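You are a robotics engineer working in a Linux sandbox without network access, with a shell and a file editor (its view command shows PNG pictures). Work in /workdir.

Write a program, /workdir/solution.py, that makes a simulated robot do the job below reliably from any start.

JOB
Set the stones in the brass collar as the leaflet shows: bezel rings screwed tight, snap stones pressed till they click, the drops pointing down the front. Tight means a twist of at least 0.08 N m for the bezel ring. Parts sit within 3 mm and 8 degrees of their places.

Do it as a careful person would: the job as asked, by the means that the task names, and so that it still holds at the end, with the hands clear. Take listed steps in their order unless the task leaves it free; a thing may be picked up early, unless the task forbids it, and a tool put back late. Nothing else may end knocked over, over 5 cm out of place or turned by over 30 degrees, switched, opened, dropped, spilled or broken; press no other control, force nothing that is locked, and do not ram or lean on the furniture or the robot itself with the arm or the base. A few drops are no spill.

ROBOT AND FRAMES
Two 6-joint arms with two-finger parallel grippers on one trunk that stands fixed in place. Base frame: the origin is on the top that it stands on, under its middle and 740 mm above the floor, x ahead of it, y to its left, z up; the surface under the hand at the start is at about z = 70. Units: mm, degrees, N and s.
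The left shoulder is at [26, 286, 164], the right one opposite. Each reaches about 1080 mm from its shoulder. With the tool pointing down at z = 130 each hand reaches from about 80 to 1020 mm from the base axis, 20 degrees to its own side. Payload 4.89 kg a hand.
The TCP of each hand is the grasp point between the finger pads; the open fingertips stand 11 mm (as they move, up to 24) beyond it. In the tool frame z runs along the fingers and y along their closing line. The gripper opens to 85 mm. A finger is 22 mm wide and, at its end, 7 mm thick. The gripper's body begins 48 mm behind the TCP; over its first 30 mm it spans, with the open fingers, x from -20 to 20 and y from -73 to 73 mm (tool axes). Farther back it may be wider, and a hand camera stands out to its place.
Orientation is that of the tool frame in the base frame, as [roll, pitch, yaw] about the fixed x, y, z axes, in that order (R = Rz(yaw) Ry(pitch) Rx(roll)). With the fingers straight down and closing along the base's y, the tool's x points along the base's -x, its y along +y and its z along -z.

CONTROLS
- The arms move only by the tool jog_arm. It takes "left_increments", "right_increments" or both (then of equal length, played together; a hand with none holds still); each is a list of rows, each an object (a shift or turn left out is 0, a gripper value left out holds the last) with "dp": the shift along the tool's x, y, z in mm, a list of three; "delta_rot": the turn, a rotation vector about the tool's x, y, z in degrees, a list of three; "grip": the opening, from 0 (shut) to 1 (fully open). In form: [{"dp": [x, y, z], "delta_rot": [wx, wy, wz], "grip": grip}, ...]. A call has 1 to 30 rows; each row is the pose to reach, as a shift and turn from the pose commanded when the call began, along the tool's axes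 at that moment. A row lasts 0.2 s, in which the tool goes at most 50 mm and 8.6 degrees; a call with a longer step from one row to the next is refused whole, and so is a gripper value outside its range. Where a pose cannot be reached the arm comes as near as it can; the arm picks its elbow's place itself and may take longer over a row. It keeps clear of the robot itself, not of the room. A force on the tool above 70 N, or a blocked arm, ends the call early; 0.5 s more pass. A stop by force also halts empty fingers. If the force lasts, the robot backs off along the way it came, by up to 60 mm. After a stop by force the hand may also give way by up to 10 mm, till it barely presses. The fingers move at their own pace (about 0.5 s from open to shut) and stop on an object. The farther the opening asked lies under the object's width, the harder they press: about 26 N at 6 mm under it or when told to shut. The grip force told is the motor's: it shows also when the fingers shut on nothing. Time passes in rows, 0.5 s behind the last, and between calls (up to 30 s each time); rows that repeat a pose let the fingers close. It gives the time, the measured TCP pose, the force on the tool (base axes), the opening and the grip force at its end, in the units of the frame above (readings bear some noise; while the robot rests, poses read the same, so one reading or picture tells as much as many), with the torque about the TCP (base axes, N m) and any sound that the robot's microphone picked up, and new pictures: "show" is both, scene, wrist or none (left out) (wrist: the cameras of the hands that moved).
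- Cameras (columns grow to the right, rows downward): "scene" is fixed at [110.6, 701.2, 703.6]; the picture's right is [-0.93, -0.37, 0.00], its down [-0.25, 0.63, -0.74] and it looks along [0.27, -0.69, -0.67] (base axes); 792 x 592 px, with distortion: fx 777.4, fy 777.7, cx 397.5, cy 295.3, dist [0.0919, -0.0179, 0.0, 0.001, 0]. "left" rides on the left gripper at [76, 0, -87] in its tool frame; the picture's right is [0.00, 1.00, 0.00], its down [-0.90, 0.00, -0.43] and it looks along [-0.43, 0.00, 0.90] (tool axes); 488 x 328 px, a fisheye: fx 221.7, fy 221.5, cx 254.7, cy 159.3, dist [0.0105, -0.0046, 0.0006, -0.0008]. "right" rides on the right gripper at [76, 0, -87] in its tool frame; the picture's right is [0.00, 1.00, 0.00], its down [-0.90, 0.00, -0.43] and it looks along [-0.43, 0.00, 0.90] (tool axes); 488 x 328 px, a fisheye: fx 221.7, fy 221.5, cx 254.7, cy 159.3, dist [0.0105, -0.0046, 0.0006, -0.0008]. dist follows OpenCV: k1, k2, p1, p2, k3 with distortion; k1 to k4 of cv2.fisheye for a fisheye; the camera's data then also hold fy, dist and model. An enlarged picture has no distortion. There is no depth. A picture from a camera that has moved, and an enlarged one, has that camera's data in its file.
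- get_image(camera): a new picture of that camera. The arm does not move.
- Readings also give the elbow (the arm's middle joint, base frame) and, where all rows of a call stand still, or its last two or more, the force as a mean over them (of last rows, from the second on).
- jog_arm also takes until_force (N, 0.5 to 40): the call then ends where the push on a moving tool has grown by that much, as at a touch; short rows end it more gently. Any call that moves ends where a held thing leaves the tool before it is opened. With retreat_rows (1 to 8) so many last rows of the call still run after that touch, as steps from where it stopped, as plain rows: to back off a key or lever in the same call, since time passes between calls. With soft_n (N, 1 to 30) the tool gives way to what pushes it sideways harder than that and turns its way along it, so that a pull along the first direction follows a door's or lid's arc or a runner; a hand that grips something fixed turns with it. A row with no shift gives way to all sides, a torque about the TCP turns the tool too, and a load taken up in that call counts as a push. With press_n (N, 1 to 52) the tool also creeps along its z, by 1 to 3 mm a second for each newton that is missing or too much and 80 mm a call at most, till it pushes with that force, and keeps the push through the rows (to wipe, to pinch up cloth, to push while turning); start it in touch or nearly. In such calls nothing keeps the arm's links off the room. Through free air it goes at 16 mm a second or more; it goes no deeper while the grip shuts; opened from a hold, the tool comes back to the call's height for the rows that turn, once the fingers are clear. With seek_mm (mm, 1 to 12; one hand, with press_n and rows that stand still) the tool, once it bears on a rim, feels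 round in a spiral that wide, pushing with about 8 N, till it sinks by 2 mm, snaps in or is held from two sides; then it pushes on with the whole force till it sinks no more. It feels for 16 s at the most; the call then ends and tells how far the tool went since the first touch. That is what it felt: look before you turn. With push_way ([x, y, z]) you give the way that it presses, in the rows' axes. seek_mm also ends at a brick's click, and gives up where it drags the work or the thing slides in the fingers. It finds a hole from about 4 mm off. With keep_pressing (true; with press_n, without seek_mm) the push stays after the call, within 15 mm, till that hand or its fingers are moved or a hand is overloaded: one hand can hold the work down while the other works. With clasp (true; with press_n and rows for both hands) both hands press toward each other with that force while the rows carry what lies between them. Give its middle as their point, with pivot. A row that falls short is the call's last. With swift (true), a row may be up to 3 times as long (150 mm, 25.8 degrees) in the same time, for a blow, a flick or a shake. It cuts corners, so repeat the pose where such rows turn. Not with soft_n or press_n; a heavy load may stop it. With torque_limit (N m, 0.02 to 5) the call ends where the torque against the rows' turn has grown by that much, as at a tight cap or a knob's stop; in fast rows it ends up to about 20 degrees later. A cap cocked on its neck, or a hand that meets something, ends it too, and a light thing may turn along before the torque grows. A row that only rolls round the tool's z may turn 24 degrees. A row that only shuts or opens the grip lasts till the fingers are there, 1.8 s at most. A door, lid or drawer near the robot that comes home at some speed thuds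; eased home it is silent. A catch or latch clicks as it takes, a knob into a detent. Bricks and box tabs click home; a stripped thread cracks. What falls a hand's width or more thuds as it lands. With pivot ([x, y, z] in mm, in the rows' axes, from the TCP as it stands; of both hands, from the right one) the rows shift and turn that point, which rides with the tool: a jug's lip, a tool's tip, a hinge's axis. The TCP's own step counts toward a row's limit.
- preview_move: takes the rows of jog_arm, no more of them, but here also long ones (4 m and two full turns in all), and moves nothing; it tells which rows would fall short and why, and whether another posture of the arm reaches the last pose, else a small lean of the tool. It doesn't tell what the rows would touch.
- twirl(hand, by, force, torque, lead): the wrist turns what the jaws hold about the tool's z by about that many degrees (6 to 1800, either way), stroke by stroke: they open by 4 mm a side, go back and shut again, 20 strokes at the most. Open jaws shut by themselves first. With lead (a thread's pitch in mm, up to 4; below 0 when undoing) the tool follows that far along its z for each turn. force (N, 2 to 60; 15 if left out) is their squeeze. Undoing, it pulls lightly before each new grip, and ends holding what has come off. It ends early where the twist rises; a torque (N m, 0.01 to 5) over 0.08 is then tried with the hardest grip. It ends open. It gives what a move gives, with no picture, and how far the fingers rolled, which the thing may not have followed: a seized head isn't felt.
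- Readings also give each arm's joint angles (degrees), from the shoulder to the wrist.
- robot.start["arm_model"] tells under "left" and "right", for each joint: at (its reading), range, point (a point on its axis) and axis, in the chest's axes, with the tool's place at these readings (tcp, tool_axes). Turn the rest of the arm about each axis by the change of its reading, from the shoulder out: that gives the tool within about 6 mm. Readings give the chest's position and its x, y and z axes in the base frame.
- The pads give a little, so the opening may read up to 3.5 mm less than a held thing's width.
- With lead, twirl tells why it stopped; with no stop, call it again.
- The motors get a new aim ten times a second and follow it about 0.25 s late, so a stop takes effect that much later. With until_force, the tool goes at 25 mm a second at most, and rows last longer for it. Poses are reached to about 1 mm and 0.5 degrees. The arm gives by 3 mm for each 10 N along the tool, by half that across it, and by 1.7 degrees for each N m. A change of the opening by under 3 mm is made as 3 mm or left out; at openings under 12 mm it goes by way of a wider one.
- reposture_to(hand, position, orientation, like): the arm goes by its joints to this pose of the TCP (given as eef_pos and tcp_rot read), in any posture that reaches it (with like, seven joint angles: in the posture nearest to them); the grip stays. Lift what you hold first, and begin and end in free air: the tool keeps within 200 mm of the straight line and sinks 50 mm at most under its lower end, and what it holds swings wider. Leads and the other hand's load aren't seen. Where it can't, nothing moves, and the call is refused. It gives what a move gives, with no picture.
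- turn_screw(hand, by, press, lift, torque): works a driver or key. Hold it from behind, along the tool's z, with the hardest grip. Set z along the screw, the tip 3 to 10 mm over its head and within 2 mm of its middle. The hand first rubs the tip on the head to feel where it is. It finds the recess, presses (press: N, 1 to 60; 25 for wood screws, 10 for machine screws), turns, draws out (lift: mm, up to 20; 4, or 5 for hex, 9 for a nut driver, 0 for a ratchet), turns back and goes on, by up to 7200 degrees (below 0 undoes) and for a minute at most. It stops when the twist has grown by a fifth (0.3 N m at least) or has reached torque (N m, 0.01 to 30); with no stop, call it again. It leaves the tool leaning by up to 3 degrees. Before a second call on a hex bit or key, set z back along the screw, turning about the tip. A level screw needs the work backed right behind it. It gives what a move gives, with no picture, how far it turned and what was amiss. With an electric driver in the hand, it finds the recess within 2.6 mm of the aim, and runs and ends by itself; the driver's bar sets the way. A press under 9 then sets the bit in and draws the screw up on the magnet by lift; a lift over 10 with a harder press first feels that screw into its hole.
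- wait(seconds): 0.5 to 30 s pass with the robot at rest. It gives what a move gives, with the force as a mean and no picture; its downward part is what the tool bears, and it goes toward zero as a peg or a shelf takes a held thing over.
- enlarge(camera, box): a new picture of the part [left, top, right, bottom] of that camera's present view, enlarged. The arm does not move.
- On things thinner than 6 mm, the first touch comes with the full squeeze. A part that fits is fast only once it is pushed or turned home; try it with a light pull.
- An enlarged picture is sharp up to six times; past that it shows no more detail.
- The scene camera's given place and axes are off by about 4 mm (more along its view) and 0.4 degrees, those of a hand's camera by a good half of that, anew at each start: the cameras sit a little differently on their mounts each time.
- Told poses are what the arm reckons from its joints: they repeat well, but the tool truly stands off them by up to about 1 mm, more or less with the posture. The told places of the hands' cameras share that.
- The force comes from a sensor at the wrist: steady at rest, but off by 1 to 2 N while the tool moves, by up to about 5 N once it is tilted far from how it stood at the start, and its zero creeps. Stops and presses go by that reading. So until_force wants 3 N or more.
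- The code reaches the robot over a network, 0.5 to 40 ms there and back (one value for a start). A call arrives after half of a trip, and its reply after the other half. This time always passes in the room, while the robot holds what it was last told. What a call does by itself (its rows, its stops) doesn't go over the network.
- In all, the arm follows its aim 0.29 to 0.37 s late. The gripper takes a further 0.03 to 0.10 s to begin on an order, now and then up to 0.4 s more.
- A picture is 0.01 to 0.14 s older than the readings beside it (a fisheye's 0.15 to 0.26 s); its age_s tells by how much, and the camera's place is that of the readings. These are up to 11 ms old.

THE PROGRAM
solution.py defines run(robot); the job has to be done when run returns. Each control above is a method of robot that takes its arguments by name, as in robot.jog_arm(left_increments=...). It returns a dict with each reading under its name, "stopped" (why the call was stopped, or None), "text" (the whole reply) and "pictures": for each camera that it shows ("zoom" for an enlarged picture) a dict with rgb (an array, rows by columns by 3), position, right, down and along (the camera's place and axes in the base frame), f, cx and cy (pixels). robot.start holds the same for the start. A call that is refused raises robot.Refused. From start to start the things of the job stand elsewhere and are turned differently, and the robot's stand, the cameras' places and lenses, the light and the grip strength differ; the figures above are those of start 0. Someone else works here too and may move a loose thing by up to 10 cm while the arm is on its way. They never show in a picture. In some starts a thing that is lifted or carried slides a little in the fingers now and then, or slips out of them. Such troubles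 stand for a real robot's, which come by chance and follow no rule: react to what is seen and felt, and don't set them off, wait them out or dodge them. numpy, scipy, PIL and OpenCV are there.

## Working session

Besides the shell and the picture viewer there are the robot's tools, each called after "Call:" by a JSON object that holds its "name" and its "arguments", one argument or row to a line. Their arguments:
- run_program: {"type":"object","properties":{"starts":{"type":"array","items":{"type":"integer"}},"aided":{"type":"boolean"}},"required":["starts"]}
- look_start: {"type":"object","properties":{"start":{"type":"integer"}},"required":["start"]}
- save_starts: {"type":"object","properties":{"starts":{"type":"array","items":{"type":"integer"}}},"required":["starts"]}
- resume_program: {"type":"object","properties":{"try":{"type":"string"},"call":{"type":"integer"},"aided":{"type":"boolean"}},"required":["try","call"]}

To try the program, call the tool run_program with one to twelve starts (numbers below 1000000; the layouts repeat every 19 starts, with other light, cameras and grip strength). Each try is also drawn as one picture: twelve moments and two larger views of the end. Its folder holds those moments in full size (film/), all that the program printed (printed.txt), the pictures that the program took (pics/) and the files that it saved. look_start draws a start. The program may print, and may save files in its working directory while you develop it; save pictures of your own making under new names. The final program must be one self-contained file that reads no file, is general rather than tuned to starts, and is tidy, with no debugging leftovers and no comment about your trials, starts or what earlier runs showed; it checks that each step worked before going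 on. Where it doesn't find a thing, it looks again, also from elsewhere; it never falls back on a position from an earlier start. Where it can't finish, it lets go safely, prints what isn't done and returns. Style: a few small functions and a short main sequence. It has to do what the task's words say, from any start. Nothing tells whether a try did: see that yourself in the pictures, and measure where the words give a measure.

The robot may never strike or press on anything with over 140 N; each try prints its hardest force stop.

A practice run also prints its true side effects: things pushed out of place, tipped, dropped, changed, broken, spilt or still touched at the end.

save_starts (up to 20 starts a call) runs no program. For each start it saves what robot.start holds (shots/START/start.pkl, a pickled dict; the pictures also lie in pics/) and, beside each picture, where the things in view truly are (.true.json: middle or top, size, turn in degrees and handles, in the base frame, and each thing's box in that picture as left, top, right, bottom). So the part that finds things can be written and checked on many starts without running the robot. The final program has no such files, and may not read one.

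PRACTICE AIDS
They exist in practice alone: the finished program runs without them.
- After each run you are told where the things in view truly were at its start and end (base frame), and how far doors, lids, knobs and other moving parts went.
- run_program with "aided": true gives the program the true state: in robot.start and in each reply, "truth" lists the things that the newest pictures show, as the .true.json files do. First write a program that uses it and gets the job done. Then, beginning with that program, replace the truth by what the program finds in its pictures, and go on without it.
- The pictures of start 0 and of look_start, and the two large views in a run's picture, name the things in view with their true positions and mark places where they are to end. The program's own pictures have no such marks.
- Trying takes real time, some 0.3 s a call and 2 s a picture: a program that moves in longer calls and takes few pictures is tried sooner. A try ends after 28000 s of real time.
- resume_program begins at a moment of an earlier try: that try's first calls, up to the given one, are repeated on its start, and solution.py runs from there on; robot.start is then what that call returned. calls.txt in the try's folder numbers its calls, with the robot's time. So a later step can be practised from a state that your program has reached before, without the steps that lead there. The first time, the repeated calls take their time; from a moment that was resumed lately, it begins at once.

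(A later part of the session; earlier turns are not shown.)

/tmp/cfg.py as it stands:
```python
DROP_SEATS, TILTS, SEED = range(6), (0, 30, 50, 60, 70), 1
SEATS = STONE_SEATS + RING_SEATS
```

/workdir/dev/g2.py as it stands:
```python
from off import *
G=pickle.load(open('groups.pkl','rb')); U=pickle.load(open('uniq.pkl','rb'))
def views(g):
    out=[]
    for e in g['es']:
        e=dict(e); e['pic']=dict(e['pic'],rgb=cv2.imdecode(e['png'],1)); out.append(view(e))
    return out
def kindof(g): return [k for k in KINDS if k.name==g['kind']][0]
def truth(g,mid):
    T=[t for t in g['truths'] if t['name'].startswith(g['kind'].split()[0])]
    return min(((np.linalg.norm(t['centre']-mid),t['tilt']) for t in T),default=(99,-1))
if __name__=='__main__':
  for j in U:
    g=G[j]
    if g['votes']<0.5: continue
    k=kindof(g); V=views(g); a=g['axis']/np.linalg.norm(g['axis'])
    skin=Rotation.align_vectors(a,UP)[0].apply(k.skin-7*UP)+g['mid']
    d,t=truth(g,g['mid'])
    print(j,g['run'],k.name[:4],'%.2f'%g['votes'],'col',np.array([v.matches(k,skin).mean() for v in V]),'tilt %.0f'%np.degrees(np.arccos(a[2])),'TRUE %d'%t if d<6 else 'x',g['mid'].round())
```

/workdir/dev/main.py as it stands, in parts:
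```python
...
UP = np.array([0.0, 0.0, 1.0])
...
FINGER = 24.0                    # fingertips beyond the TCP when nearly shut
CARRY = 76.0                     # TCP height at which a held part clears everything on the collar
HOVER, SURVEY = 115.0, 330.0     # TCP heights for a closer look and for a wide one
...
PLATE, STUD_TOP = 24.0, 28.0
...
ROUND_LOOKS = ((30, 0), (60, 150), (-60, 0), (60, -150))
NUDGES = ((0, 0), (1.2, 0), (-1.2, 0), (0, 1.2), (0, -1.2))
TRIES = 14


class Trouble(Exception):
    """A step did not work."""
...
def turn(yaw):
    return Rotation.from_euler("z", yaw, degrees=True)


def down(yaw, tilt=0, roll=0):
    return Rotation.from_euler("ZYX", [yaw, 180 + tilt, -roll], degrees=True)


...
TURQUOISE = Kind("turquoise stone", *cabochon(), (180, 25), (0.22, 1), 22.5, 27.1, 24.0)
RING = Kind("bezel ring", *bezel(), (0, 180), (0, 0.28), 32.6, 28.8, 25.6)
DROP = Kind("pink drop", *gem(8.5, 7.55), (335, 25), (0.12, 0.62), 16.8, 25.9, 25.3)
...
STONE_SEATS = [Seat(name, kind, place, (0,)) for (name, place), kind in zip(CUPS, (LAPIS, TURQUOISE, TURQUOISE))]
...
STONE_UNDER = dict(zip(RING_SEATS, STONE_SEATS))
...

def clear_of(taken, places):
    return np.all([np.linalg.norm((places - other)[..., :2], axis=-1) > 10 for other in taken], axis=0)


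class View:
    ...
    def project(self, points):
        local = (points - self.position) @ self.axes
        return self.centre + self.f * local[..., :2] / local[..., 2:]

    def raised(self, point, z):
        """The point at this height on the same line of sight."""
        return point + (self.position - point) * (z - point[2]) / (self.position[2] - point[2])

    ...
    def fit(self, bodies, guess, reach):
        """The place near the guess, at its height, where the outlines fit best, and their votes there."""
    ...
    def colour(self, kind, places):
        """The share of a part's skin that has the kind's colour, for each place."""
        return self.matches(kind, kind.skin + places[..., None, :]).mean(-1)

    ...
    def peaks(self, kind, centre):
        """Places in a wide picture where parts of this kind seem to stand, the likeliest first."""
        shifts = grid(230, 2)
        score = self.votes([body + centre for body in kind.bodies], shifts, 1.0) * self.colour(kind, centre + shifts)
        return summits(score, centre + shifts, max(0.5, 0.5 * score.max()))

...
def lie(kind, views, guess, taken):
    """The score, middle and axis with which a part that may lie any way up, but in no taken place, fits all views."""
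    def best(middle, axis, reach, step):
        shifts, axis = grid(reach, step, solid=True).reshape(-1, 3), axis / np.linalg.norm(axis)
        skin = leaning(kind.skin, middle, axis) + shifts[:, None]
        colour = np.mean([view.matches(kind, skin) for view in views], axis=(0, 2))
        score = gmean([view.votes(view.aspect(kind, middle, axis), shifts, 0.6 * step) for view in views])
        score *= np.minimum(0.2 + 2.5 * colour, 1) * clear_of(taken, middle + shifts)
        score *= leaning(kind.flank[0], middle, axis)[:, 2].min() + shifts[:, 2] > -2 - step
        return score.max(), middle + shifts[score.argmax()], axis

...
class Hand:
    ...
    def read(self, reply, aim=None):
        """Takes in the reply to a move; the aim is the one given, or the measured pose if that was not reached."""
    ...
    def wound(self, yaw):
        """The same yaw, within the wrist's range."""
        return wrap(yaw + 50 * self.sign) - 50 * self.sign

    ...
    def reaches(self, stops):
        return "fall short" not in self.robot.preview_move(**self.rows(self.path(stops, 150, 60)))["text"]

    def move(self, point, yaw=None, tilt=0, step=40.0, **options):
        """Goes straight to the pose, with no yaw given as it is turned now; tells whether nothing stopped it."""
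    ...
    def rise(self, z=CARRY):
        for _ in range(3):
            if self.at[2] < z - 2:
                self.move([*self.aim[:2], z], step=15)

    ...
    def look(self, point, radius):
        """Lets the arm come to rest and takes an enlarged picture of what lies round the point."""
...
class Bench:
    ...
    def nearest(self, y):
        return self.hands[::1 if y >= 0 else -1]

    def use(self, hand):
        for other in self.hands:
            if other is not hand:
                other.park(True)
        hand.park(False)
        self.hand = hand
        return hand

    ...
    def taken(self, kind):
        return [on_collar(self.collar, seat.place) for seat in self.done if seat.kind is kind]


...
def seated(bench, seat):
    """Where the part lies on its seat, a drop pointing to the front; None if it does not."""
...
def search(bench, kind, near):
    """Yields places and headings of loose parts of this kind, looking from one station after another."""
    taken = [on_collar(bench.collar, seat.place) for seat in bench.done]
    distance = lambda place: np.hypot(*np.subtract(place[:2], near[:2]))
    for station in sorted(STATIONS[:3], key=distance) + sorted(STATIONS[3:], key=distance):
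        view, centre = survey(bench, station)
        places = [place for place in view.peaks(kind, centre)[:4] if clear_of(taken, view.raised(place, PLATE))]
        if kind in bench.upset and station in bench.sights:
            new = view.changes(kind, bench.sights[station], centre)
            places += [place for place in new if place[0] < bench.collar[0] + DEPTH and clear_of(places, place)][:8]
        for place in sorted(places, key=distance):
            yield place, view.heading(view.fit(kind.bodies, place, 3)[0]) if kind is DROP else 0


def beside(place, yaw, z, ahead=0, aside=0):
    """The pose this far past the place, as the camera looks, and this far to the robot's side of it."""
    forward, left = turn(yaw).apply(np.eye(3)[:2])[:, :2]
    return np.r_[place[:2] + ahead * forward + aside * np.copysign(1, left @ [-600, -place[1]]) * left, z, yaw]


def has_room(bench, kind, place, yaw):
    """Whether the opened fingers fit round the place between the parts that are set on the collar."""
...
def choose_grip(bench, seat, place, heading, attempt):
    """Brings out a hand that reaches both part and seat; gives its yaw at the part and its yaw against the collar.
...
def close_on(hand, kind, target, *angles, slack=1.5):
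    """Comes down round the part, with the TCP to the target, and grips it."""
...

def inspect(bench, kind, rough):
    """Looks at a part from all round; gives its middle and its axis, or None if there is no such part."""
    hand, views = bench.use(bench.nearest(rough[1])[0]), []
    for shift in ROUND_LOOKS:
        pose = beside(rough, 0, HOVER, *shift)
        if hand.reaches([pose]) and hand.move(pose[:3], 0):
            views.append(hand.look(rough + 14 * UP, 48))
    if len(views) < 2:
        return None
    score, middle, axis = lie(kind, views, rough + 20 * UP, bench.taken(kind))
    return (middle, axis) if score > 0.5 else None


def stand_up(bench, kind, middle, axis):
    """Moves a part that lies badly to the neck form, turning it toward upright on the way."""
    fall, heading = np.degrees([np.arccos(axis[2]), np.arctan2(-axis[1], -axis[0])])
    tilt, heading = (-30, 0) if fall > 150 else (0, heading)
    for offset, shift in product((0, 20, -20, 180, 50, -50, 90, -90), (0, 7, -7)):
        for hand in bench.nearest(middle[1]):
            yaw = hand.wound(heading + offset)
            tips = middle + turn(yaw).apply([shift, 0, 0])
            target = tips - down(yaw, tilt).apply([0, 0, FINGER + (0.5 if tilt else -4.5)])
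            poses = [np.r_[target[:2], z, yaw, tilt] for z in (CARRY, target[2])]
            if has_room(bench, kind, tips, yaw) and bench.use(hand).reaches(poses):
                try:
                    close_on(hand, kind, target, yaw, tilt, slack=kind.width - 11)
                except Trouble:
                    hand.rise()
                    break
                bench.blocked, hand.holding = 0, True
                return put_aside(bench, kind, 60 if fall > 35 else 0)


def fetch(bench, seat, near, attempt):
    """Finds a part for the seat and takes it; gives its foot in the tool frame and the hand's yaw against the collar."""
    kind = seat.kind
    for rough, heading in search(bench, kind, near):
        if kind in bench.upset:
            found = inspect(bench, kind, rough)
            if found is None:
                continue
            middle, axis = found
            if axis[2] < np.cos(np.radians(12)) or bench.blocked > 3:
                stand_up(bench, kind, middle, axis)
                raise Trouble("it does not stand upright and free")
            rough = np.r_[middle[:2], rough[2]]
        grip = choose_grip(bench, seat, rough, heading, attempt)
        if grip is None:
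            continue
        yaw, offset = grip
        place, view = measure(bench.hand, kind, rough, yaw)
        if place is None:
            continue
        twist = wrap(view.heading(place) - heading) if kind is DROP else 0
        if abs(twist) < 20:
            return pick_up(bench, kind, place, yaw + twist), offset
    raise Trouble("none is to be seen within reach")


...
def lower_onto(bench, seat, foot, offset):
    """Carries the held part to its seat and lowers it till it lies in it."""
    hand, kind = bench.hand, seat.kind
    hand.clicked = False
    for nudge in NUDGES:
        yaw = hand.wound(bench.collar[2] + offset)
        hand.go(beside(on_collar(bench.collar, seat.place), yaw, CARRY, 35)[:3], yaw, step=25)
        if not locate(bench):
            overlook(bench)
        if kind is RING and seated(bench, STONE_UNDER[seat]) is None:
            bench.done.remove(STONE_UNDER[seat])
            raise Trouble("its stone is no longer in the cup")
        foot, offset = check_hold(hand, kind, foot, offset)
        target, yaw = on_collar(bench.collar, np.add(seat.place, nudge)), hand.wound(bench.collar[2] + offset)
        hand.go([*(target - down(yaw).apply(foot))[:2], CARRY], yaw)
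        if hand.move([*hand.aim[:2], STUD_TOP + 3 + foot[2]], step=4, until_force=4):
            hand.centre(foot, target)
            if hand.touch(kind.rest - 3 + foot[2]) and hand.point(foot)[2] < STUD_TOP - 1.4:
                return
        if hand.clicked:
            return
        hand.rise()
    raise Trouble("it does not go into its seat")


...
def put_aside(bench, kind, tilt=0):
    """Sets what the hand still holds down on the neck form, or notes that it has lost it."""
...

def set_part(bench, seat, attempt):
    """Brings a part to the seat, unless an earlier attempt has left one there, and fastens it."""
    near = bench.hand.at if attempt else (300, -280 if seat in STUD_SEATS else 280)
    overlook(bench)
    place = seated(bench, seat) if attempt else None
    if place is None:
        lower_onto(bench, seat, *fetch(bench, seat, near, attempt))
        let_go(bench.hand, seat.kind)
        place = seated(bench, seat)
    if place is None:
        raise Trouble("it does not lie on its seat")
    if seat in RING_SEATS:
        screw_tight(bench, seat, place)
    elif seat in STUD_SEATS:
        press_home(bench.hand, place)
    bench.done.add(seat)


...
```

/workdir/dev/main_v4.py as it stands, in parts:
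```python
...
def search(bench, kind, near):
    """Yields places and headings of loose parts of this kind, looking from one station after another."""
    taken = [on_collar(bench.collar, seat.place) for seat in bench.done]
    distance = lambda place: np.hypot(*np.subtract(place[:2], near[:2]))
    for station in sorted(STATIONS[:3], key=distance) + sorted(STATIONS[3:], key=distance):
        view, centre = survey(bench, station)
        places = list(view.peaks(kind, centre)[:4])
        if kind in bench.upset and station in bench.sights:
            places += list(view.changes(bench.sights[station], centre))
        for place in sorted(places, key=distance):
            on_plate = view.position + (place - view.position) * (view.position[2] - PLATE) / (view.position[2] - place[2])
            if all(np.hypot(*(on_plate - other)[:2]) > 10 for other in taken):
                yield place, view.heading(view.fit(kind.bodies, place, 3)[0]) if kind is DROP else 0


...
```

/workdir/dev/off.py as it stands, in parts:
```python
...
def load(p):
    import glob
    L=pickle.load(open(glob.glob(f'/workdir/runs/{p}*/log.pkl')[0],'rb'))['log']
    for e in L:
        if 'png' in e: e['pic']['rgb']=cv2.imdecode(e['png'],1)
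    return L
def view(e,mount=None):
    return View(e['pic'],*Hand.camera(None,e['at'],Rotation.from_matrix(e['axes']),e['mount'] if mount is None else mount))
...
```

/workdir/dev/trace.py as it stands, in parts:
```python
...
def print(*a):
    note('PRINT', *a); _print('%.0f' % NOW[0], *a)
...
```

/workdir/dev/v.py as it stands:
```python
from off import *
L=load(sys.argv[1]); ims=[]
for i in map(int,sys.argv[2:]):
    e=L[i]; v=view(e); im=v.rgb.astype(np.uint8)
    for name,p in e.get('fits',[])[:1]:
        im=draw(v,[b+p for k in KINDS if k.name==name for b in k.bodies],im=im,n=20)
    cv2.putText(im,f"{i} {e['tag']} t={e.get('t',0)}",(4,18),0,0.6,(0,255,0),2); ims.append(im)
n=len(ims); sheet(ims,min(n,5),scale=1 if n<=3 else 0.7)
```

```bash
cd /workdir; for r in 170 169 182; do echo == $r; grep -E " lie |TRUTH|PRINT|close_on<stand_up|put_aside" runs/031_start$r/trace.txt | sed 's/the commanded.*//; s/array//g' | cut -c1-170 | tail -n 70 | awk '!/grip<close_on.* gap 3[0-9]/' | tail -n 22 | head -n 16; done
```

```text
== 170
1641.8    l move<go<close_on<stand_up [276.6   9.5  47.5] yaw -170.5 gap 31.6 F [0.2, 0.7, 3.0] stopped in row 10 (left hand): TOUCH 
1648.1    l move<go<close_on<stand_up [276.6   6.8  51. ] yaw -150.6 gap 31.6 F [-0.2, 0.9, 1.8] stopped in row 9 (left hand): TOUCH 
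1654.7    l move<go<close_on<stand_up [276.5  11.7  51.1] yaw -190.3 gap 31.6 F [0.3, -0.2, 1.7] stopped in row 9 (left hand): TOUCH 
1676.4    r move<go<close_on<stand_up [276.3   9.5  47.7] yaw 9.7 gap 31.6 F [0.8, -0.3, 0.5] stopped in row 10 (right hand): TOUCH 
1695.1    l move<go<close_on<stand_up [278.7   4.4  56.9] yaw -120.2 gap 31.6 F [-2.2, 1.2, 1.5] stopped in row 7 (left hand): TOUCH 
1696.3 PRINT right turquoise stone: it does not stand upright and free
1697.6    l grip<let_go<put_aside<fill_seats [279.2   4.2  76.5] yaw -120.2 gap 28.4 F [0.0, 0.3, 0.4]  off 0.7
1718.3 lie ('turquoise stone', [155, 156, 157, 158], 'votes 0.59', ([283.,  11.,  19.]), ([ 0.77,  0.17, -0.62]), 'tilt 128')
1718.3    TRUTH [277.   8.   4.] [('turquoise stone', [274.0, 9.0, 32.0], 0)]
1743.0    l move<go<close_on<stand_up [277.3   9.2  47.5] yaw -167.8 gap 31.6 F [-0.1, 0.0, 2.5] stopped in row 10 (left hand): TOUCH 
1749.3    l move<go<close_on<stand_up [277.    6.9  50.9] yaw -147.8 gap 31.6 F [0.1, 1.1, 1.5] stopped in row 9 (left hand): TOUCH 
1755.9    l move<go<close_on<stand_up [275.7  12.   51.1] yaw -187.3 gap 31.6 F [-0.3, 0.4, 1.3] stopped in row 9 (left hand): TOUCH 
1776.5    r move<go<close_on<stand_up [275.8   9.5  47.5] yaw 12.6 gap 31.6 F [0.7, -0.8, 0.9] stopped in row 10 (right hand): TOUCH 
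1792.8    l move<go<close_on<stand_up [279.9   5.1  57.8] yaw -117.5 gap 31.6 F [-1.8, 0.2, 3.0] stopped in row 7 (left hand): TOUCH 
1800.7    l move<go<close_on<stand_up [277.1  14.6  58.2] yaw -217.7 gap 31.6 F [-0.1, 0.1, 0.7] stopped in row 7 (left hand): TOUCH 
1802.0 PRINT right turquoise stone: it does not stand upright and free
== 169
1727.5    l move<go<close_on<stand_up [274.9 109.7  47.4] yaw -169.7 gap 32.0 F [0.3, 0.2, 1.9] stopped in row 10 (left hand): TOUCH 
1734.1    l move<go<close_on<stand_up [275.3 106.9  47.2] yaw -149.3 gap 32.0 F [-0.3, 0.2, 1.2] stopped in row 10 (left hand): TOUCH 
1741.1    l move<go<close_on<stand_up [274.7 112.   50.8] yaw -189.3 gap 32.0 F [0.9, -0.4, 1.9] stopped in row 9 (left hand): TOUCH 
1762.3    r move<go<close_on<stand_up [274.4 109.2  47.4] yaw 10.5 gap 32.0 F [-0.4, -0.4, 2.0] stopped in row 10 (right hand): TOUCH 
1780.5    l move<go<close_on<stand_up [277.1 104.3  56.3] yaw -119.4 gap 32.0 F [0.6, 0.0, 0.0] stopped in row 8 (left hand): TOUCH 
1800.8    r move<go<close_on<stand_up [277.2 115.3  59. ] yaw 140.5 gap 32.4 F [-0.6, -0.4, 1.6] stopped in row 7 (right hand): TOUCH 
1802.1 PRINT right turquoise stone: it does not stand upright and free
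1803.4    r grip<let_go<put_aside<fill_seats [277.2 114.1  76. ] yaw 140.5 gap 29.2 F [0.0, -0.1, 0.0]  off 1.2
1835.6 lie ('turquoise stone', [167, 168, 169, 170], 'votes 0.57', ([283. , 109. ,  20.5]), ([ 0.81,  0.07, -0.58]), 'tilt 126')
1835.6    TRUTH [276. 115.   4.] [('turquoise stone', [273.0, 108.0, 32.0], 0)]
1859.6    l move<go<close_on<stand_up [276.8 108.5  47.2] yaw -175.3 gap 32.0 F [0.6, 0.2, 1.6] stopped in row 9 (left hand): TOUCH 
1866.2    l move<go<close_on<stand_up [275.9 106.1  47.7] yaw -155.2 gap 34.0 F [-0.4, -0.3, 0.3] stopped in row 10 (left hand): TOUCH 
1873.0    l move<go<close_on<stand_up [276.7 110.8  51.1] yaw -195.0 gap 31.7 F [0.5, 0.5, 1.2] stopped in row 8 (left hand): TOUCH 
1895.5    r move<go<close_on<stand_up [275.7 108.4  47.4] yaw 5.1 gap 32.0 F [0.2, -0.2, 1.6] stopped in row 10 (right hand): TOUCH 
1912.6    l move<go<close_on<stand_up [278.6 103.4  58.6] yaw -125.2 gap 31.7 F [0.0, -0.1, 0.9] stopped in row 7 (left hand): TOUCH 
1913.9 PRINT right turquoise stone: it does not stand upright and free
== 182
2099.1    r move<go<close_on<stand_up [172.1 -45.6  50.1] yaw 194.0 gap 31.3 F [-0.3, 1.2, -1.5] stopped in row 9 (right hand): TOUCH 
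2106.0    r move<go<close_on<stand_up [172.8 -42.   49.2] yaw 154.5 gap 31.3 F [0.8, 0.6, -1.6] stopped in row 10 (right hand): TOUCH 
2117.1    r move<go<close_on<stand_up [172.3 -43.8  47.6] yaw -6.0 gap 31.3 F [0.1, 0.5, -0.3] stopped in row 10 (right hand): TOUCH 
2134.1    l move<go<close_on<stand_up [174.1 -49.6  59.1] yaw -135.6 gap 30.4 F [-0.9, 0.7, 0.4] stopped in row 7 (left hand): TOUCH 
2153.3    r move<go<close_on<stand_up [174.9 -38.1  57.4] yaw 124.5 gap 31.3 F [0.3, 0.3, -0.8] stopped in row 7 (right hand): TOUCH 
2154.6 PRINT right turquoise stone: it does not stand upright and free
2155.9    r grip<let_go<put_aside<fill_seats [175.  -38.   76.7] yaw 124.5 gap 31.3 F [0.5, 0.5, -1.5]  off 0.7
2194.0 lie ('turquoise stone', [201, 202, 203, 204], 'votes 0.60', ([180.5, -43. ,  20.5]), ([ 0.81,  0.03, -0.59]), 'tilt 126')
2194.0    TRUTH [166. -46.   4.] [('turquoise stone', [170.0, -43.0, 32.0], 0)]
2226.1    l move<go<close_on<stand_up [174.  -43.2  47.4] yaw -177.8 gap 30.4 F [-0.6, 0.7, 1.5] stopped in row 9 (left hand): TOUCH 
2256.1    l move<go<close_on<stand_up [174.1 -45.4  51.2] yaw -157.9 gap 30.4 F [-0.4, 0.4, 1.1] stopped in row 8 (left hand): TOUCH 
2279.2    r move<go<close_on<stand_up [174.6 -41.4  50.2] yaw 162.2 gap 31.3 F [0.1, 0.4, -1.4] stopped in row 9 (right hand): TOUCH 
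2290.1    r move<go<close_on<stand_up [173.7 -43.7  47.8] yaw 2.3 gap 31.3 F [0.2, -0.4, 0.2] stopped in row 10 (right hand): TOUCH 
2307.9    l move<go<close_on<stand_up [176.9 -49.1  60.6] yaw -127.8 gap 30.4 F [-1.3, 0.6, 0.8] stopped in row 7 (left hand): TOUCH 
2327.2    r move<go<close_on<stand_up [175.  -38.3  55.6] yaw 132.6 gap 31.3 F [0.7, 0.0, -1.2] stopped in row 8 (right hand): TOUCH 
2328.5 PRINT right turquoise stone: it does not stand upright and free
```

```bash
cd /workdir; awk '$1>960 && $1<1290' runs/031_start166/trace.txt | grep -v -E " measure |locate|grip<(close|let|meas)|peaks|changes" | sed 's/the commanded.*//; s/array//g' | cut -c1-180 | head -50; grep -E "set_part|part #.* seated turq" runs/031_start166/trace.txt | cut -c1-150 | head -24
```

```text
 968.9 pick_up [-0.31  0.   29.3 ]
 975.2    l grip<lower_onto<set_part<w [306.7 157.2  83. ] yaw 85.4 gap 47.2 F [-0.2, -2.9, -3.8]  off 1.0
 976.6    l grip<lower_onto<set_part<w [306.5 157.4  83.8] yaw 85.4 gap 0.0 F [-0.2, -3.2, -3.7]  off 0.7
 981.4 PRINT left bezel ring: DROPPED at [305.86 157.46  83.42] tilt 70
 985.0    part #119 seated bezel ring [272.6    7.02  25.6 ] d [ 2.37 -2.61] votes 0.42 col 0.00  NONE
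1003.2 lie ('bezel ring', [121, 122, 123, 124], 'votes 0.88', ([306.5, 175.5,  11.5]), ([-0.01,  0.02,  1.  ]), 'tilt 1')
1003.2    TRUTH [306. 176.   4.] [('bezel ring', [307.0, 176.0, 11.0], 0)]
1003.2 choose_grip ('left', (np.int64(0), np.int64(0)))
1040.0 pick_up [ 0.65  0.   28.2 ]
1042.2    part #128 seated turquoise stone [275.53  12.2   24.  ] d [5.   2.85] votes 0.63 col 1.00  
1042.2 PRINT left bezel ring: its stone is no longer in the cup
1053.5    l move<touch<touch<put_aside [354.7 -52.7  56.2] yaw 89.8 gap 32.3 F [1.4, -1.1, -0.1] stopped in row 4 (left hand): TOUCH 
1059.4    part #130 seated turquoise stone [269.47   8.77  24.  ] d [-0.81 -0.65] votes 0.72 col 0.88  
1059.4 set_part DONE left turquoise stone
1062.8    part #132 seated bezel ring [271.84   9.02  25.6 ] d [ 1.55 -0.4 ] votes 0.43 col 0.00  NONE
1091.2 lie ('bezel ring', [134, 135, 136, 137], 'votes 1.19', ([355.5, -53.5,  34.5]), ([0.  , 0.01, 1.  ]), 'tilt 1')
1091.2    TRUTH [362. -58.   4.] [('bezel ring', [355.0, -54.0, 35.0], 0)]
1091.2 choose_grip ('right', (np.int64(0), np.int64(0)))
1126.6 pick_up [ 0.09 -0.   29.  ]
1128.3    part #141 seated turquoise stone [275.79  11.83  24.  ] d [4.76 2.97] votes 0.65 col 1.00  
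1128.3 PRINT left bezel ring: its stone is no longer in the cup
1139.3    r move<touch<touch<put_aside [354.9 -53.5  57. ] yaw -89.8 gap 32.3 F [-0.1, -0.2, 0.1] stopped in row 4 (right hand): TOUCH 
1145.0    part #143 seated turquoise stone [270.23   8.6   24.  ] d [-0.79 -0.7 ] votes 0.88 col 0.88  
1145.0 set_part DONE left turquoise stone
1148.4    part #145 seated bezel ring [274.28   6.35  25.6 ] d [ 3.26 -2.97] votes 0.52 col 0.00  NONE
1182.3 lie ('bezel ring', [147, 148, 149, 150], 'votes 1.24', ([355. , -53.5,  34.5]), ([0., 0., 1.]), 'tilt 0')
1182.3    TRUTH [362. -58.   4.] [('bezel ring', [355.0, -54.0, 35.0], 0)]
1182.3 choose_grip ('right', (np.int64(0), np.int64(0)))
1216.7 pick_up [-0.24  0.   28.9 ]
1218.3    part #154 seated turquoise stone [270.74   8.9   24.  ] d [-0.3 -0.1] votes 0.72 col 0.88  
1218.3    part #155 check_hold bezel ring [306.24   6.72  48.  ] d [-0.11  0.03] votes 0.83 col 1.00  
1218.3 check_hold (([-0.14,  0.02, 28.9 ]), np.int64(0))
1230.9    r move<touch<touch<lower_onto [271.4   9.6  56. ] yaw -3.4 gap 32.0 F [0.0, 0.0, 0.7] stopped in row 8 (right hand): TOUCH 
1230.9    DEPTH bezel ring 27.1 xy [0.5  0.61]
1233.3    part #157 seated turquoise stone [271.2    9.19  24.  ] d [-0.15  0.45] votes 0.71 col 1.00  
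1233.3    part #158 check_hold bezel ring [305.14   6.    47.4 ] d [ 0.   -0.01] votes 0.87 col 1.00  
1233.3 check_hold (([-0.14,  0.01, 28.9 ]), np.int64(0))
1245.7    r move<touch<touch<lower_onto [272.7   8.2  56.3] yaw -3.9 gap 32.0 F [-0.1, 0.5, 1.1] stopped in row 7 (right hand): TOUCH 
1245.7    DEPTH bezel ring 27.4 xy [ 0.29 -0.46]
1248.1    part #160 seated turquoise stone [271.69   8.49  24.  ] d [-0.24  0.43] votes 0.71 col 1.00  
1248.1    part #161 check_hold bezel ring [305.84   6.37  46.6 ] d [-0.5  -0.03] votes 0.62 col 1.00  
1248.1 check_hold (([ 0.35, -0.05, 28.9 ]), np.int64(0))
1255.8    r move<touch<touch<lower_onto [270.8   7.9  58. ] yaw -2.4 gap 32.0 F [0.0, 1.1, -0.1] stopped in row 4 (right hand): TOUCH 
1255.8    DEPTH bezel ring 29.1 xy [-0.28 -0.24]
1258.2    part #163 seated turquoise stone [271.9    8.46  24.  ] d [-0.25  0.4 ] votes 0.71 col 1.00  
1258.2    part #164 check_hold bezel ring [306.6    7.19  46.8 ] d [0.   0.03] votes 0.65 col 1.00  
1258.2 check_hold (([ 0.35, -0.02, 28.9 ]), np.int64(0))
1266.1    r move<touch<touch<lower_onto [272.3   9.7  57.4] yaw -1.9 gap 32.0 F [0.0, 0.0, -0.2] stopped in row 5 (right hand): TOUCH 
1266.1    DEPTH bezel ring 28.5 xy [-0.2   0.42]
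1268.5    part #166 seated turquoise stone [271.66   7.78  24.  ] d [-0.28 -0.36] votes 0.72 col 1.00  
 131.6    l grip<lower_onto<set_part<w [266.6 128.3  73.2] yaw -18.7 gap 38.0 F [3.0, -0.5, -2.4]  off 0.4
 133.0    l grip<lower_onto<set_part<w [266.6 128.3  73.2] yaw -18.7 gap 0.0 F [3.1, -0.6, -2.5]  off 0.4
 205.8    l grip<let_go<set_part<w [247.7 -48.8  51.3] yaw -0.4 gap 29.0 F [0.0, -0.4, 0.1]  off 0.0
 207.1 set_part DONE middle lapis stone
 246.8    r grip<lower_onto<set_part<w [255.1  69.2  81.4] yaw 71.3 gap 38.0 F [-2.9, 2.9, -7.3]  off 0.7
 248.2    r grip<lower_onto<set_part<w [255.1  69.2  81.3] yaw 71.3 gap 0.0 F [-3.1, 2.8, -6.9]  off 0.6
 255.7    part #50 seated turquoise stone [268.15   5.73  24.  ] d [ 0.9 -0.9] votes 1.14 col 0.00  NONE
 430.5    part #57 seated turquoise stone [265.59   6.42  24.  ] d [-0.73 -0.53] votes 0.93 col 0.00  NONE
 496.5    r grip<let_go<set_part<w [267.2   6.3  52.1] yaw -0.4 gap 29.0 F [-0.4, 0.7, 0.1]  off 0.0
 497.8    part #67 seated turquoise stone [267.13   6.1   24.  ] d [-0.04 -0.16] votes 0.79 col 1.00  
 497.8 set_part DONE left turquoise stone
 550.5    l grip<lower_onto<set_part<w [224.5 105.7  75.2] yaw -65.0 gap 38.0 F [3.1, -0.9, -1.9]  off 0.6
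 551.9    l grip<lower_onto<set_part<w [224.4 105.7  75.2] yaw -65.0 gap 0.0 F [3.1, -1.0, -1.9]  off 0.5
 559.0    part #76 seated turquoise stone [ 265.92 -105.09   24.  ] d [-0.41  0.89] votes 1.13 col 0.00  NONE
 630.0    part #82 seated turquoise stone [ 266.54 -105.24   24.  ] d [-0.62  0.99] votes 0.97 col 0.00  NONE
 704.9    r grip<let_go<set_part<w [ 266.8 -106.3   52. ] yaw -0.4 gap 29.0 F [-0.6, 0.9, 0.3]  off 0.1
 706.1    part #92 seated turquoise stone [ 266.58 -105.95   24.  ] d [-0.44  0.3 ] votes 0.78 col 1.00  
 706.1 set_part DONE right turquoise stone
 746.3    l grip<lower_onto<set_part<w [267.8  21.7  83.8] yaw 97.5 gap 47.2 F [-0.1, -0.8, -1.1]  off 1.0
 747.9    l grip<lower_onto<set_part<w [267.8  21.7  83.7] yaw 97.5 gap 0.0 F [-0.1, -0.8, -1.1]  off 1.0
 840.1    l grip<let_go<set_part<w [247.7 -48.3  54.4] yaw -0.6 gap 39.3 F [0.8, -0.3, -0.6]  off 0.1
 843.8    l grip<close_on<screw_tight<set_part [247.9 -48.   75.5] yaw -0.6 gap 42.2 F [0.8, -0.6, -1.3]  off 0.7
 854.4    l grip<close_on<screw_tight<set_part [247.7 -47.7  53.3] yaw -0.6 gap 32.0 F [1.8, 0.0, -0.2]  off 0.8
 906.2    l screw_tight<set_part<w<fill_seats [247.8 -46.5  51.4] yaw -138.7 gap 47.9 F [1.2, -0.2, -0.8] fingers rolled: 693.0 | strokes: 6 | stopped
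```

```bash
cd /workdir/dev; python v.py 031_start166 103 116 118 128 130 154 160 399 2>&1 | tail -1; awk '$1>720 && $1<985' ../runs/031_start166/trace.txt | grep -E "locate|seated|TRUTH" | sed 's/array//g' | cut -c1-170
```

```text
 754.8 locate (True, 'left', ([309.12, -49.79,  -0.12]), 97)
 754.8    part #98 seated bezel ring [248.09 -45.87  25.6 ] d [0.21 3.8 ] votes 0.45 col 0.04  NONE
 779.9    TRUTH [279.  -1.   4.] [('turquoise stone', [268.0, 7.0, 32.0], 0), ('bezel ring', [267.0, 6.0, 33.0], 0)]
 827.1 locate (True, 'left', ([309.51, -48.92,  -0.55]), 106)
 827.1    part #107 seated lapis stone [248.08 -48.57  24.  ] d [-0.2  -0.24] votes 0.90 col 1.00  
 841.4    part #109 seated bezel ring [247.75 -47.97  25.6 ] d [-0.52  0.36] votes 1.08 col 1.00  
 913.2 locate (True, 'left', ([309.68, -49.69,  -3.54]), 110)
 930.1    TRUTH [322. 228.   4.] [('bezel ring', [324.0, 228.0, 11.0], 0)]
```

View /workdir/pics/a.png

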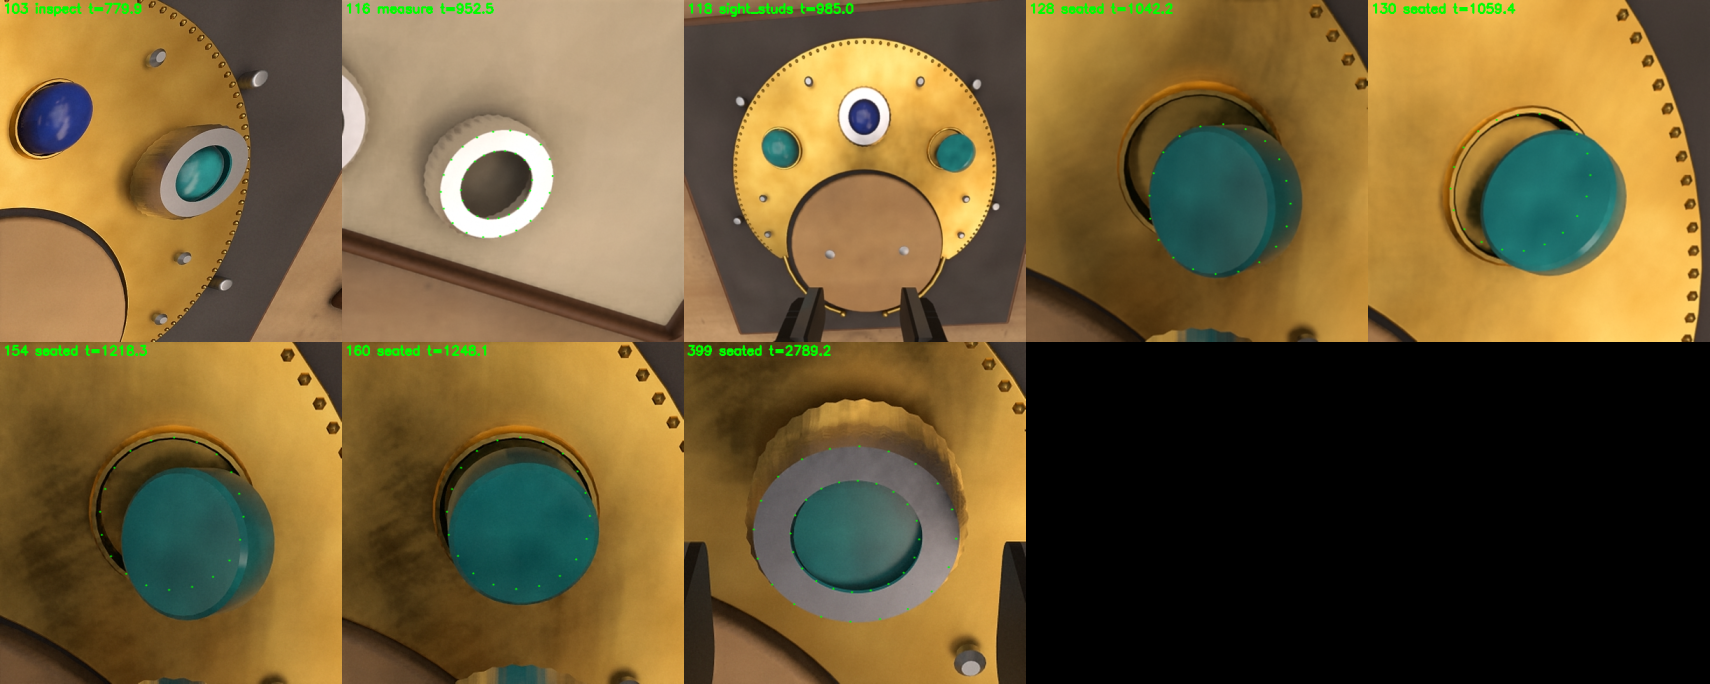

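```bash
cd /workdir/dev; python - <<'E'
from off import *
raw=pickle.load(open('/workdir/runs/031_start166/log.pkl','rb'))['log']
prev=None; out=[]
for i,e in enumerate(raw):
    if e['t']<900 or e['tag'] not in ('sight_studs','survey','inspect','measure'): continue
    e=dict(e); e['pic']=dict(e['pic'],rgb=cv2.imdecode(e['png'],1)); v=view(e)
    p=np.array([267.,-106,24]); u=v.project(p+8*UP)
    if not (20<u[0]<v.rgb.shape[1]-20 and 20<u[1]<v.rgb.shape[0]-20): continue
    c=v.colour(TURQUOISE,p)>0.4
    if c!=prev: print(i,e['tag'],e['t'],c)
    prev=c
E

```

```text
110 sight_studs 913.2 True
192 sight_studs 1452.9 False
```

```bash
cd /workdir/dev; awk '$1>1300 && $1<1460' ../runs/031_start166/trace.txt | grep -v -E " part #|peaks|changes|check_hold|locate" | sed 's/the commanded.*//; s/array//g' | cut -c1-160 | head -24; python v.py 031_start166 177 186 189 192
```

```text
1331.5 lie ('bezel ring', [171, 172, 173, 174], 'votes 1.16', ([358. , -52. ,  34.5]), ([-0.03,  0.  ,  1.  ]), 'tilt 2')
1331.5    TRUTH [364. -56.   4.] [('bezel ring', [358.0, -52.0, 35.0], 0)]
1331.5 choose_grip ('right', (np.int64(0), np.int64(0)))
1351.2    r grip<measure<w<fetch [ 424.  -206.5  114.7] yaw 0.0 gap 42.2 F [0.2, 0.6, 0.2]  off 0.6
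1355.7 measure [357.4  -52.04  28.  ]
1359.1    r grip<close_on<pick_up<w [358.3 -51.7  75.6] yaw 0.0 gap 42.2 F [-0.2, 0.4, 0.1]  off 0.6
1368.5    r grip<close_on<pick_up<w [356.9 -52.2  57. ] yaw -0.3 gap 32.0 F [0.2, 0.4, 0.3]  off 1.1
1369.7 pick_up [-0.55  0.   29.  ]
1386.8    r move<touch<touch<lower_onto [271.4   7.9  56.1] yaw -1.8 gap 32.0 F [-0.9, -0.2, 0.5] stopped in row 7 (right hand): TOUCH 
1386.8    DEPTH bezel ring 27.1 xy [-0.09  0.52]
1402.8    r move<touch<touch<lower_onto [273.    7.7  56.1] yaw -2.3 gap 32.0 F [0.0, 0.4, 0.6] stopped in row 7 (right hand): TOUCH 
1402.8    DEPTH bezel ring 27.1 xy [-0.04 -0.27]
1413.0    r move<touch<touch<lower_onto [271.9   8.1  58.1] yaw -2.3 gap 32.0 F [-0.3, 0.4, 0.4] stopped in row 4 (right hand): TOUCH 
1413.0    DEPTH bezel ring 29.1 xy [0.03 0.3 ]
1427.8    r move<touch<touch<lower_onto [272.8   9.2  56.5] yaw -2.3 gap 32.0 F [-0.6, 0.1, 0.4] stopped in row 7 (right hand): TOUCH 
1427.8    DEPTH bezel ring 27.5 xy [-0.27  0.1 ]
1438.5    r move<touch<touch<lower_onto [272.8   7.2  56.5] yaw -4.4 gap 32.0 F [-0.4, 0.1, 0.3] stopped in row 7 (right hand): TOUCH 
1438.5    DEPTH bezel ring 27.5 xy [ 0.33 -0.85]
1439.9 PRINT left bezel ring: it does not go into its seat
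1447.3    r move<touch<touch<put_aside [354.3 -54.   58.3] yaw -90.3 gap 32.0 F [-0.9, 0.2, 0.3] stopped in row 19 (right hand): TOUCH 
1448.7    r grip<let_go<put_aside<fill_seats [354.3 -54.   58.3] yaw -90.3 gap 39.3 F [-1.0, 0.1, 0.3]  off 0.0
```

View /workdir/pics/a.png

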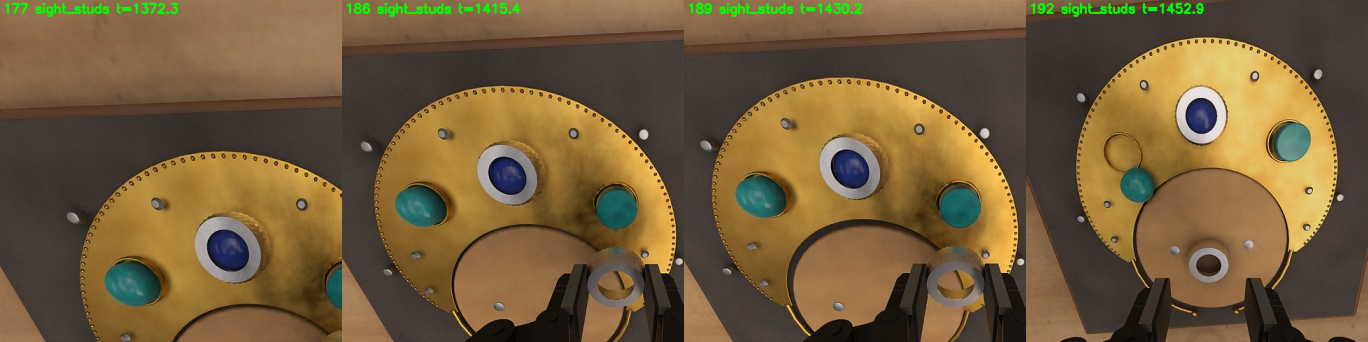

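```bash
cd /workdir/dev; python - <<'E'
s=open('main.py').read()
def rep(a,b):
    global s
    assert s.count(a)==1,(s.count(a),a)
    s=s.replace(a,b)
rep('''def clear_of(taken, places):
    return np.all([np.linalg.norm((places - other)[..., :2], axis=-1) > 10 for other in taken], axis=0)''',
'''def clear_of(others, places, room=10):
    return np.all([np.linalg.norm((places - other)[..., :2], axis=-1) > room for other in others], axis=0)''')
rep('clear_of(taken, middle + shifts)','clear_of(taken, middle + shifts, 0.75 * kind.width)')
rep('''        places = [place for place in view.peaks(kind, centre)[:4] if clear_of(taken, view.raised(place, PLATE))]
''','''        places = list(view.peaks(kind, centre)[:4])
''')
rep('''            yield place, view.heading(view.fit(kind.bodies, place, 3)[0]) if kind is DROP else 0
''','''            if clear_of(taken, view.raised(place, PLATE)):
                yield place, view.heading(view.fit(kind.bodies, place, 3)[0]) if kind is DROP else 0
''')
a=s.index('def inspect('); b=s.index('        grip = choose_grip(')
s=s[:a]+'''def inspect(bench, kind, rough):
    """Looks at a part from all round; gives its middle, how far it leans and which way, or None if there is none."""
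    hand, views, guess = bench.use(bench.nearest(rough[1])[0]), [], np.r_[rough[:2], PLATE]
    for shift in ROUND_LOOKS:
        pose = beside(rough, 0, HOVER, *shift)
        if hand.reaches([pose]) and hand.move(pose[:3], 0):
            views.append(hand.look(guess, 48))
    if len(views) < 2:
        return None
    score, middle, (x, y, z) = lie(kind, views, guess, bench.taken(kind))
    return (middle, *np.degrees([np.arccos(z), np.arctan2(-y, -x)])) if score > 0.5 else None


def stand_up(bench, kind, middle, lean, heading):
    """Moves a part that lies badly to the neck form, turning it toward upright on the way; tells whether it could."""
    tilt, heading = (-30, 0) if lean > 150 else (0, heading)
    for offset, shift in product((0, 20, -20, 180, 50, -50, 90, -90), (0, 7, -7)):
        for hand in bench.nearest(middle[1]):
            yaw = hand.wound(heading + offset)
            tips = middle + turn(yaw).apply([shift, 0, 0])
            target = tips - down(yaw, tilt).apply([0, 0, FINGER + (0.5 if tilt else -4.5)])
            poses = [np.r_[target[:2], z, yaw, tilt] for z in (CARRY, target[2])]
            if has_room(bench, kind, tips, yaw) and bench.use(hand).reaches(poses):
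                try:
                    close_on(hand, kind, target, yaw, tilt, slack=kind.width - 11)
                except Trouble:
                    hand.rise()
                    break
                bench.blocked, hand.holding = 0, True
                put_aside(bench, kind, 60 if lean > 35 else 0)
                return True
    return False


def fetch(bench, seat, near, attempt):
    """Finds a part for the seat and takes it; gives its foot in the tool frame and the hand's yaw against the collar."""
    kind = seat.kind
    for rough, heading in search(bench, kind, near):
        if kind in bench.upset:
            found = inspect(bench, kind, rough)
            if found is None:
                continue
            if (found[1] > UPRIGHT or bench.blocked > 3) and stand_up(bench, kind, *found):
                raise Trouble("it lay badly and has been set down anew")
            if found[1] > UPRIGHT:
                continue
            rough = np.r_[found[0][:2], rough[2]]
'''+s[b:]
rep('''            bench.done.remove(STONE_UNDER[seat])
            raise Trouble("its stone is no longer in the cup")
''','''            break
''')
rep('''        hand.rise()
    raise Trouble("it does not go into its seat")''','''        hand.rise()
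    bench.done.discard(STONE_UNDER.get(seat))
    raise Trouble("it does not go into its seat")''')
rep('''    """Carries the held part to its seat and lowers it till it lies in it."""''','''    """Carries the held part to its seat and lowers it in. Under a ring that does not go on, the stone is in doubt."""''')
rep('''def set_part(bench, seat, attempt):''','''def left_on(bench, seat):
    """Where an earlier attempt has left a part on the seat, or None. A stone may lie in its cup upside down."""
    place = seated(bench, seat)
    if place is not None and seat in STONE_SEATS:
        found = inspect(bench, seat.kind, place)
        if found is None or found[1] > UPRIGHT:
            bench.upset.add(seat.kind)
            return None
    return place


def set_part(bench, seat, attempt):''')
rep('place = seated(bench, seat) if attempt else None','place = left_on(bench, seat) if attempt else None')
rep('TRIES = 14\n','UPRIGHT = 12.0                   # a part that leans less counts as standing\nTRIES = 14\n')
open('main.py','w').write(s)
E
cat > e31.py <<'E'
from off import *
for r,idx,tk in ((170,[155,156,157,158],(274,9,28)),(169,[167,168,169,170],(273,108,28)),(182,[201,202,203,204],(170,-43,28))):
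    raw=pickle.load(open(f'/workdir/runs/031_start{r}/log.pkl','rb'))['log']
    V=[view(dict(raw[i],pic=dict(raw[i]['pic'],rgb=cv2.imdecode(raw[i]['png'],1)))) for i in idx]
    print(r,lie(TURQUOISE,V,np.r_[raw[idx[0]]['rough'][:2],24],[np.array(tk)]))
raw=pickle.load(open(f'/workdir/runs/029_start166/log.pkl','rb'))['log']
G=pickle.load(open('groups.pkl','rb'))
import g2
n=0
for j,g in enumerate(G):
    if g['run']==166 and g['t']>1640 and np.hypot(*(g['rough'][:2]-[265,15]))<30 and n<3:
        n+=1; print(j,g['rough'],g['truths'],lie(RING,g2.views(g),np.r_[g['rough'][:2],24],[np.array([248,-49,28]),np.array([268,8,28])]))
print(226,lie(RING,g2.views(G[226]),np.r_[G[226]['rough'][:2],24],[np.array([248,-49,28]),np.array([268,8,28])]))
E
OMP_NUM_THREADS=1 python e31.py
```

```text
170 (np.float64(0.34852919867014215), array([287.5,  -6. ,  30.5]), array([-0.64,  0.46, -0.61]))
169 (np.float64(0.3364432447325551), array([291. , 100.5,  23. ]), array([-0.31,  0.21, -0.93]))
182 (np.float64(0.3626237161628461), array([183. , -60.5,  26.5]), array([-0.6 ,  0.41, -0.69]))
226 (np.float64(0.3999267054293817), array([223. , -82.5,  14. ]), array([-0.92, -0.36, -0.14]))
```

```bash
cd /workdir; cat dev/main.py dev/trace.py dev/drop.py /tmp/cfg.py | sed 's/_print(.%.0f. % NOW\[0\], \*a)/_print("%.0f" % NOW[0], " ".join(map(str, a))[:70])/' > solution.py; grep -n "_print(" solution.py
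```

```text
936:    note('PRINT', *a); _print("%.0f" % NOW[0], " ".join(map(str, a))[:70])
944:    _print('sim %.0f s, real %.0f s, %d pictures' % (NOW[0], time.time() - t, len(LOG)))
```

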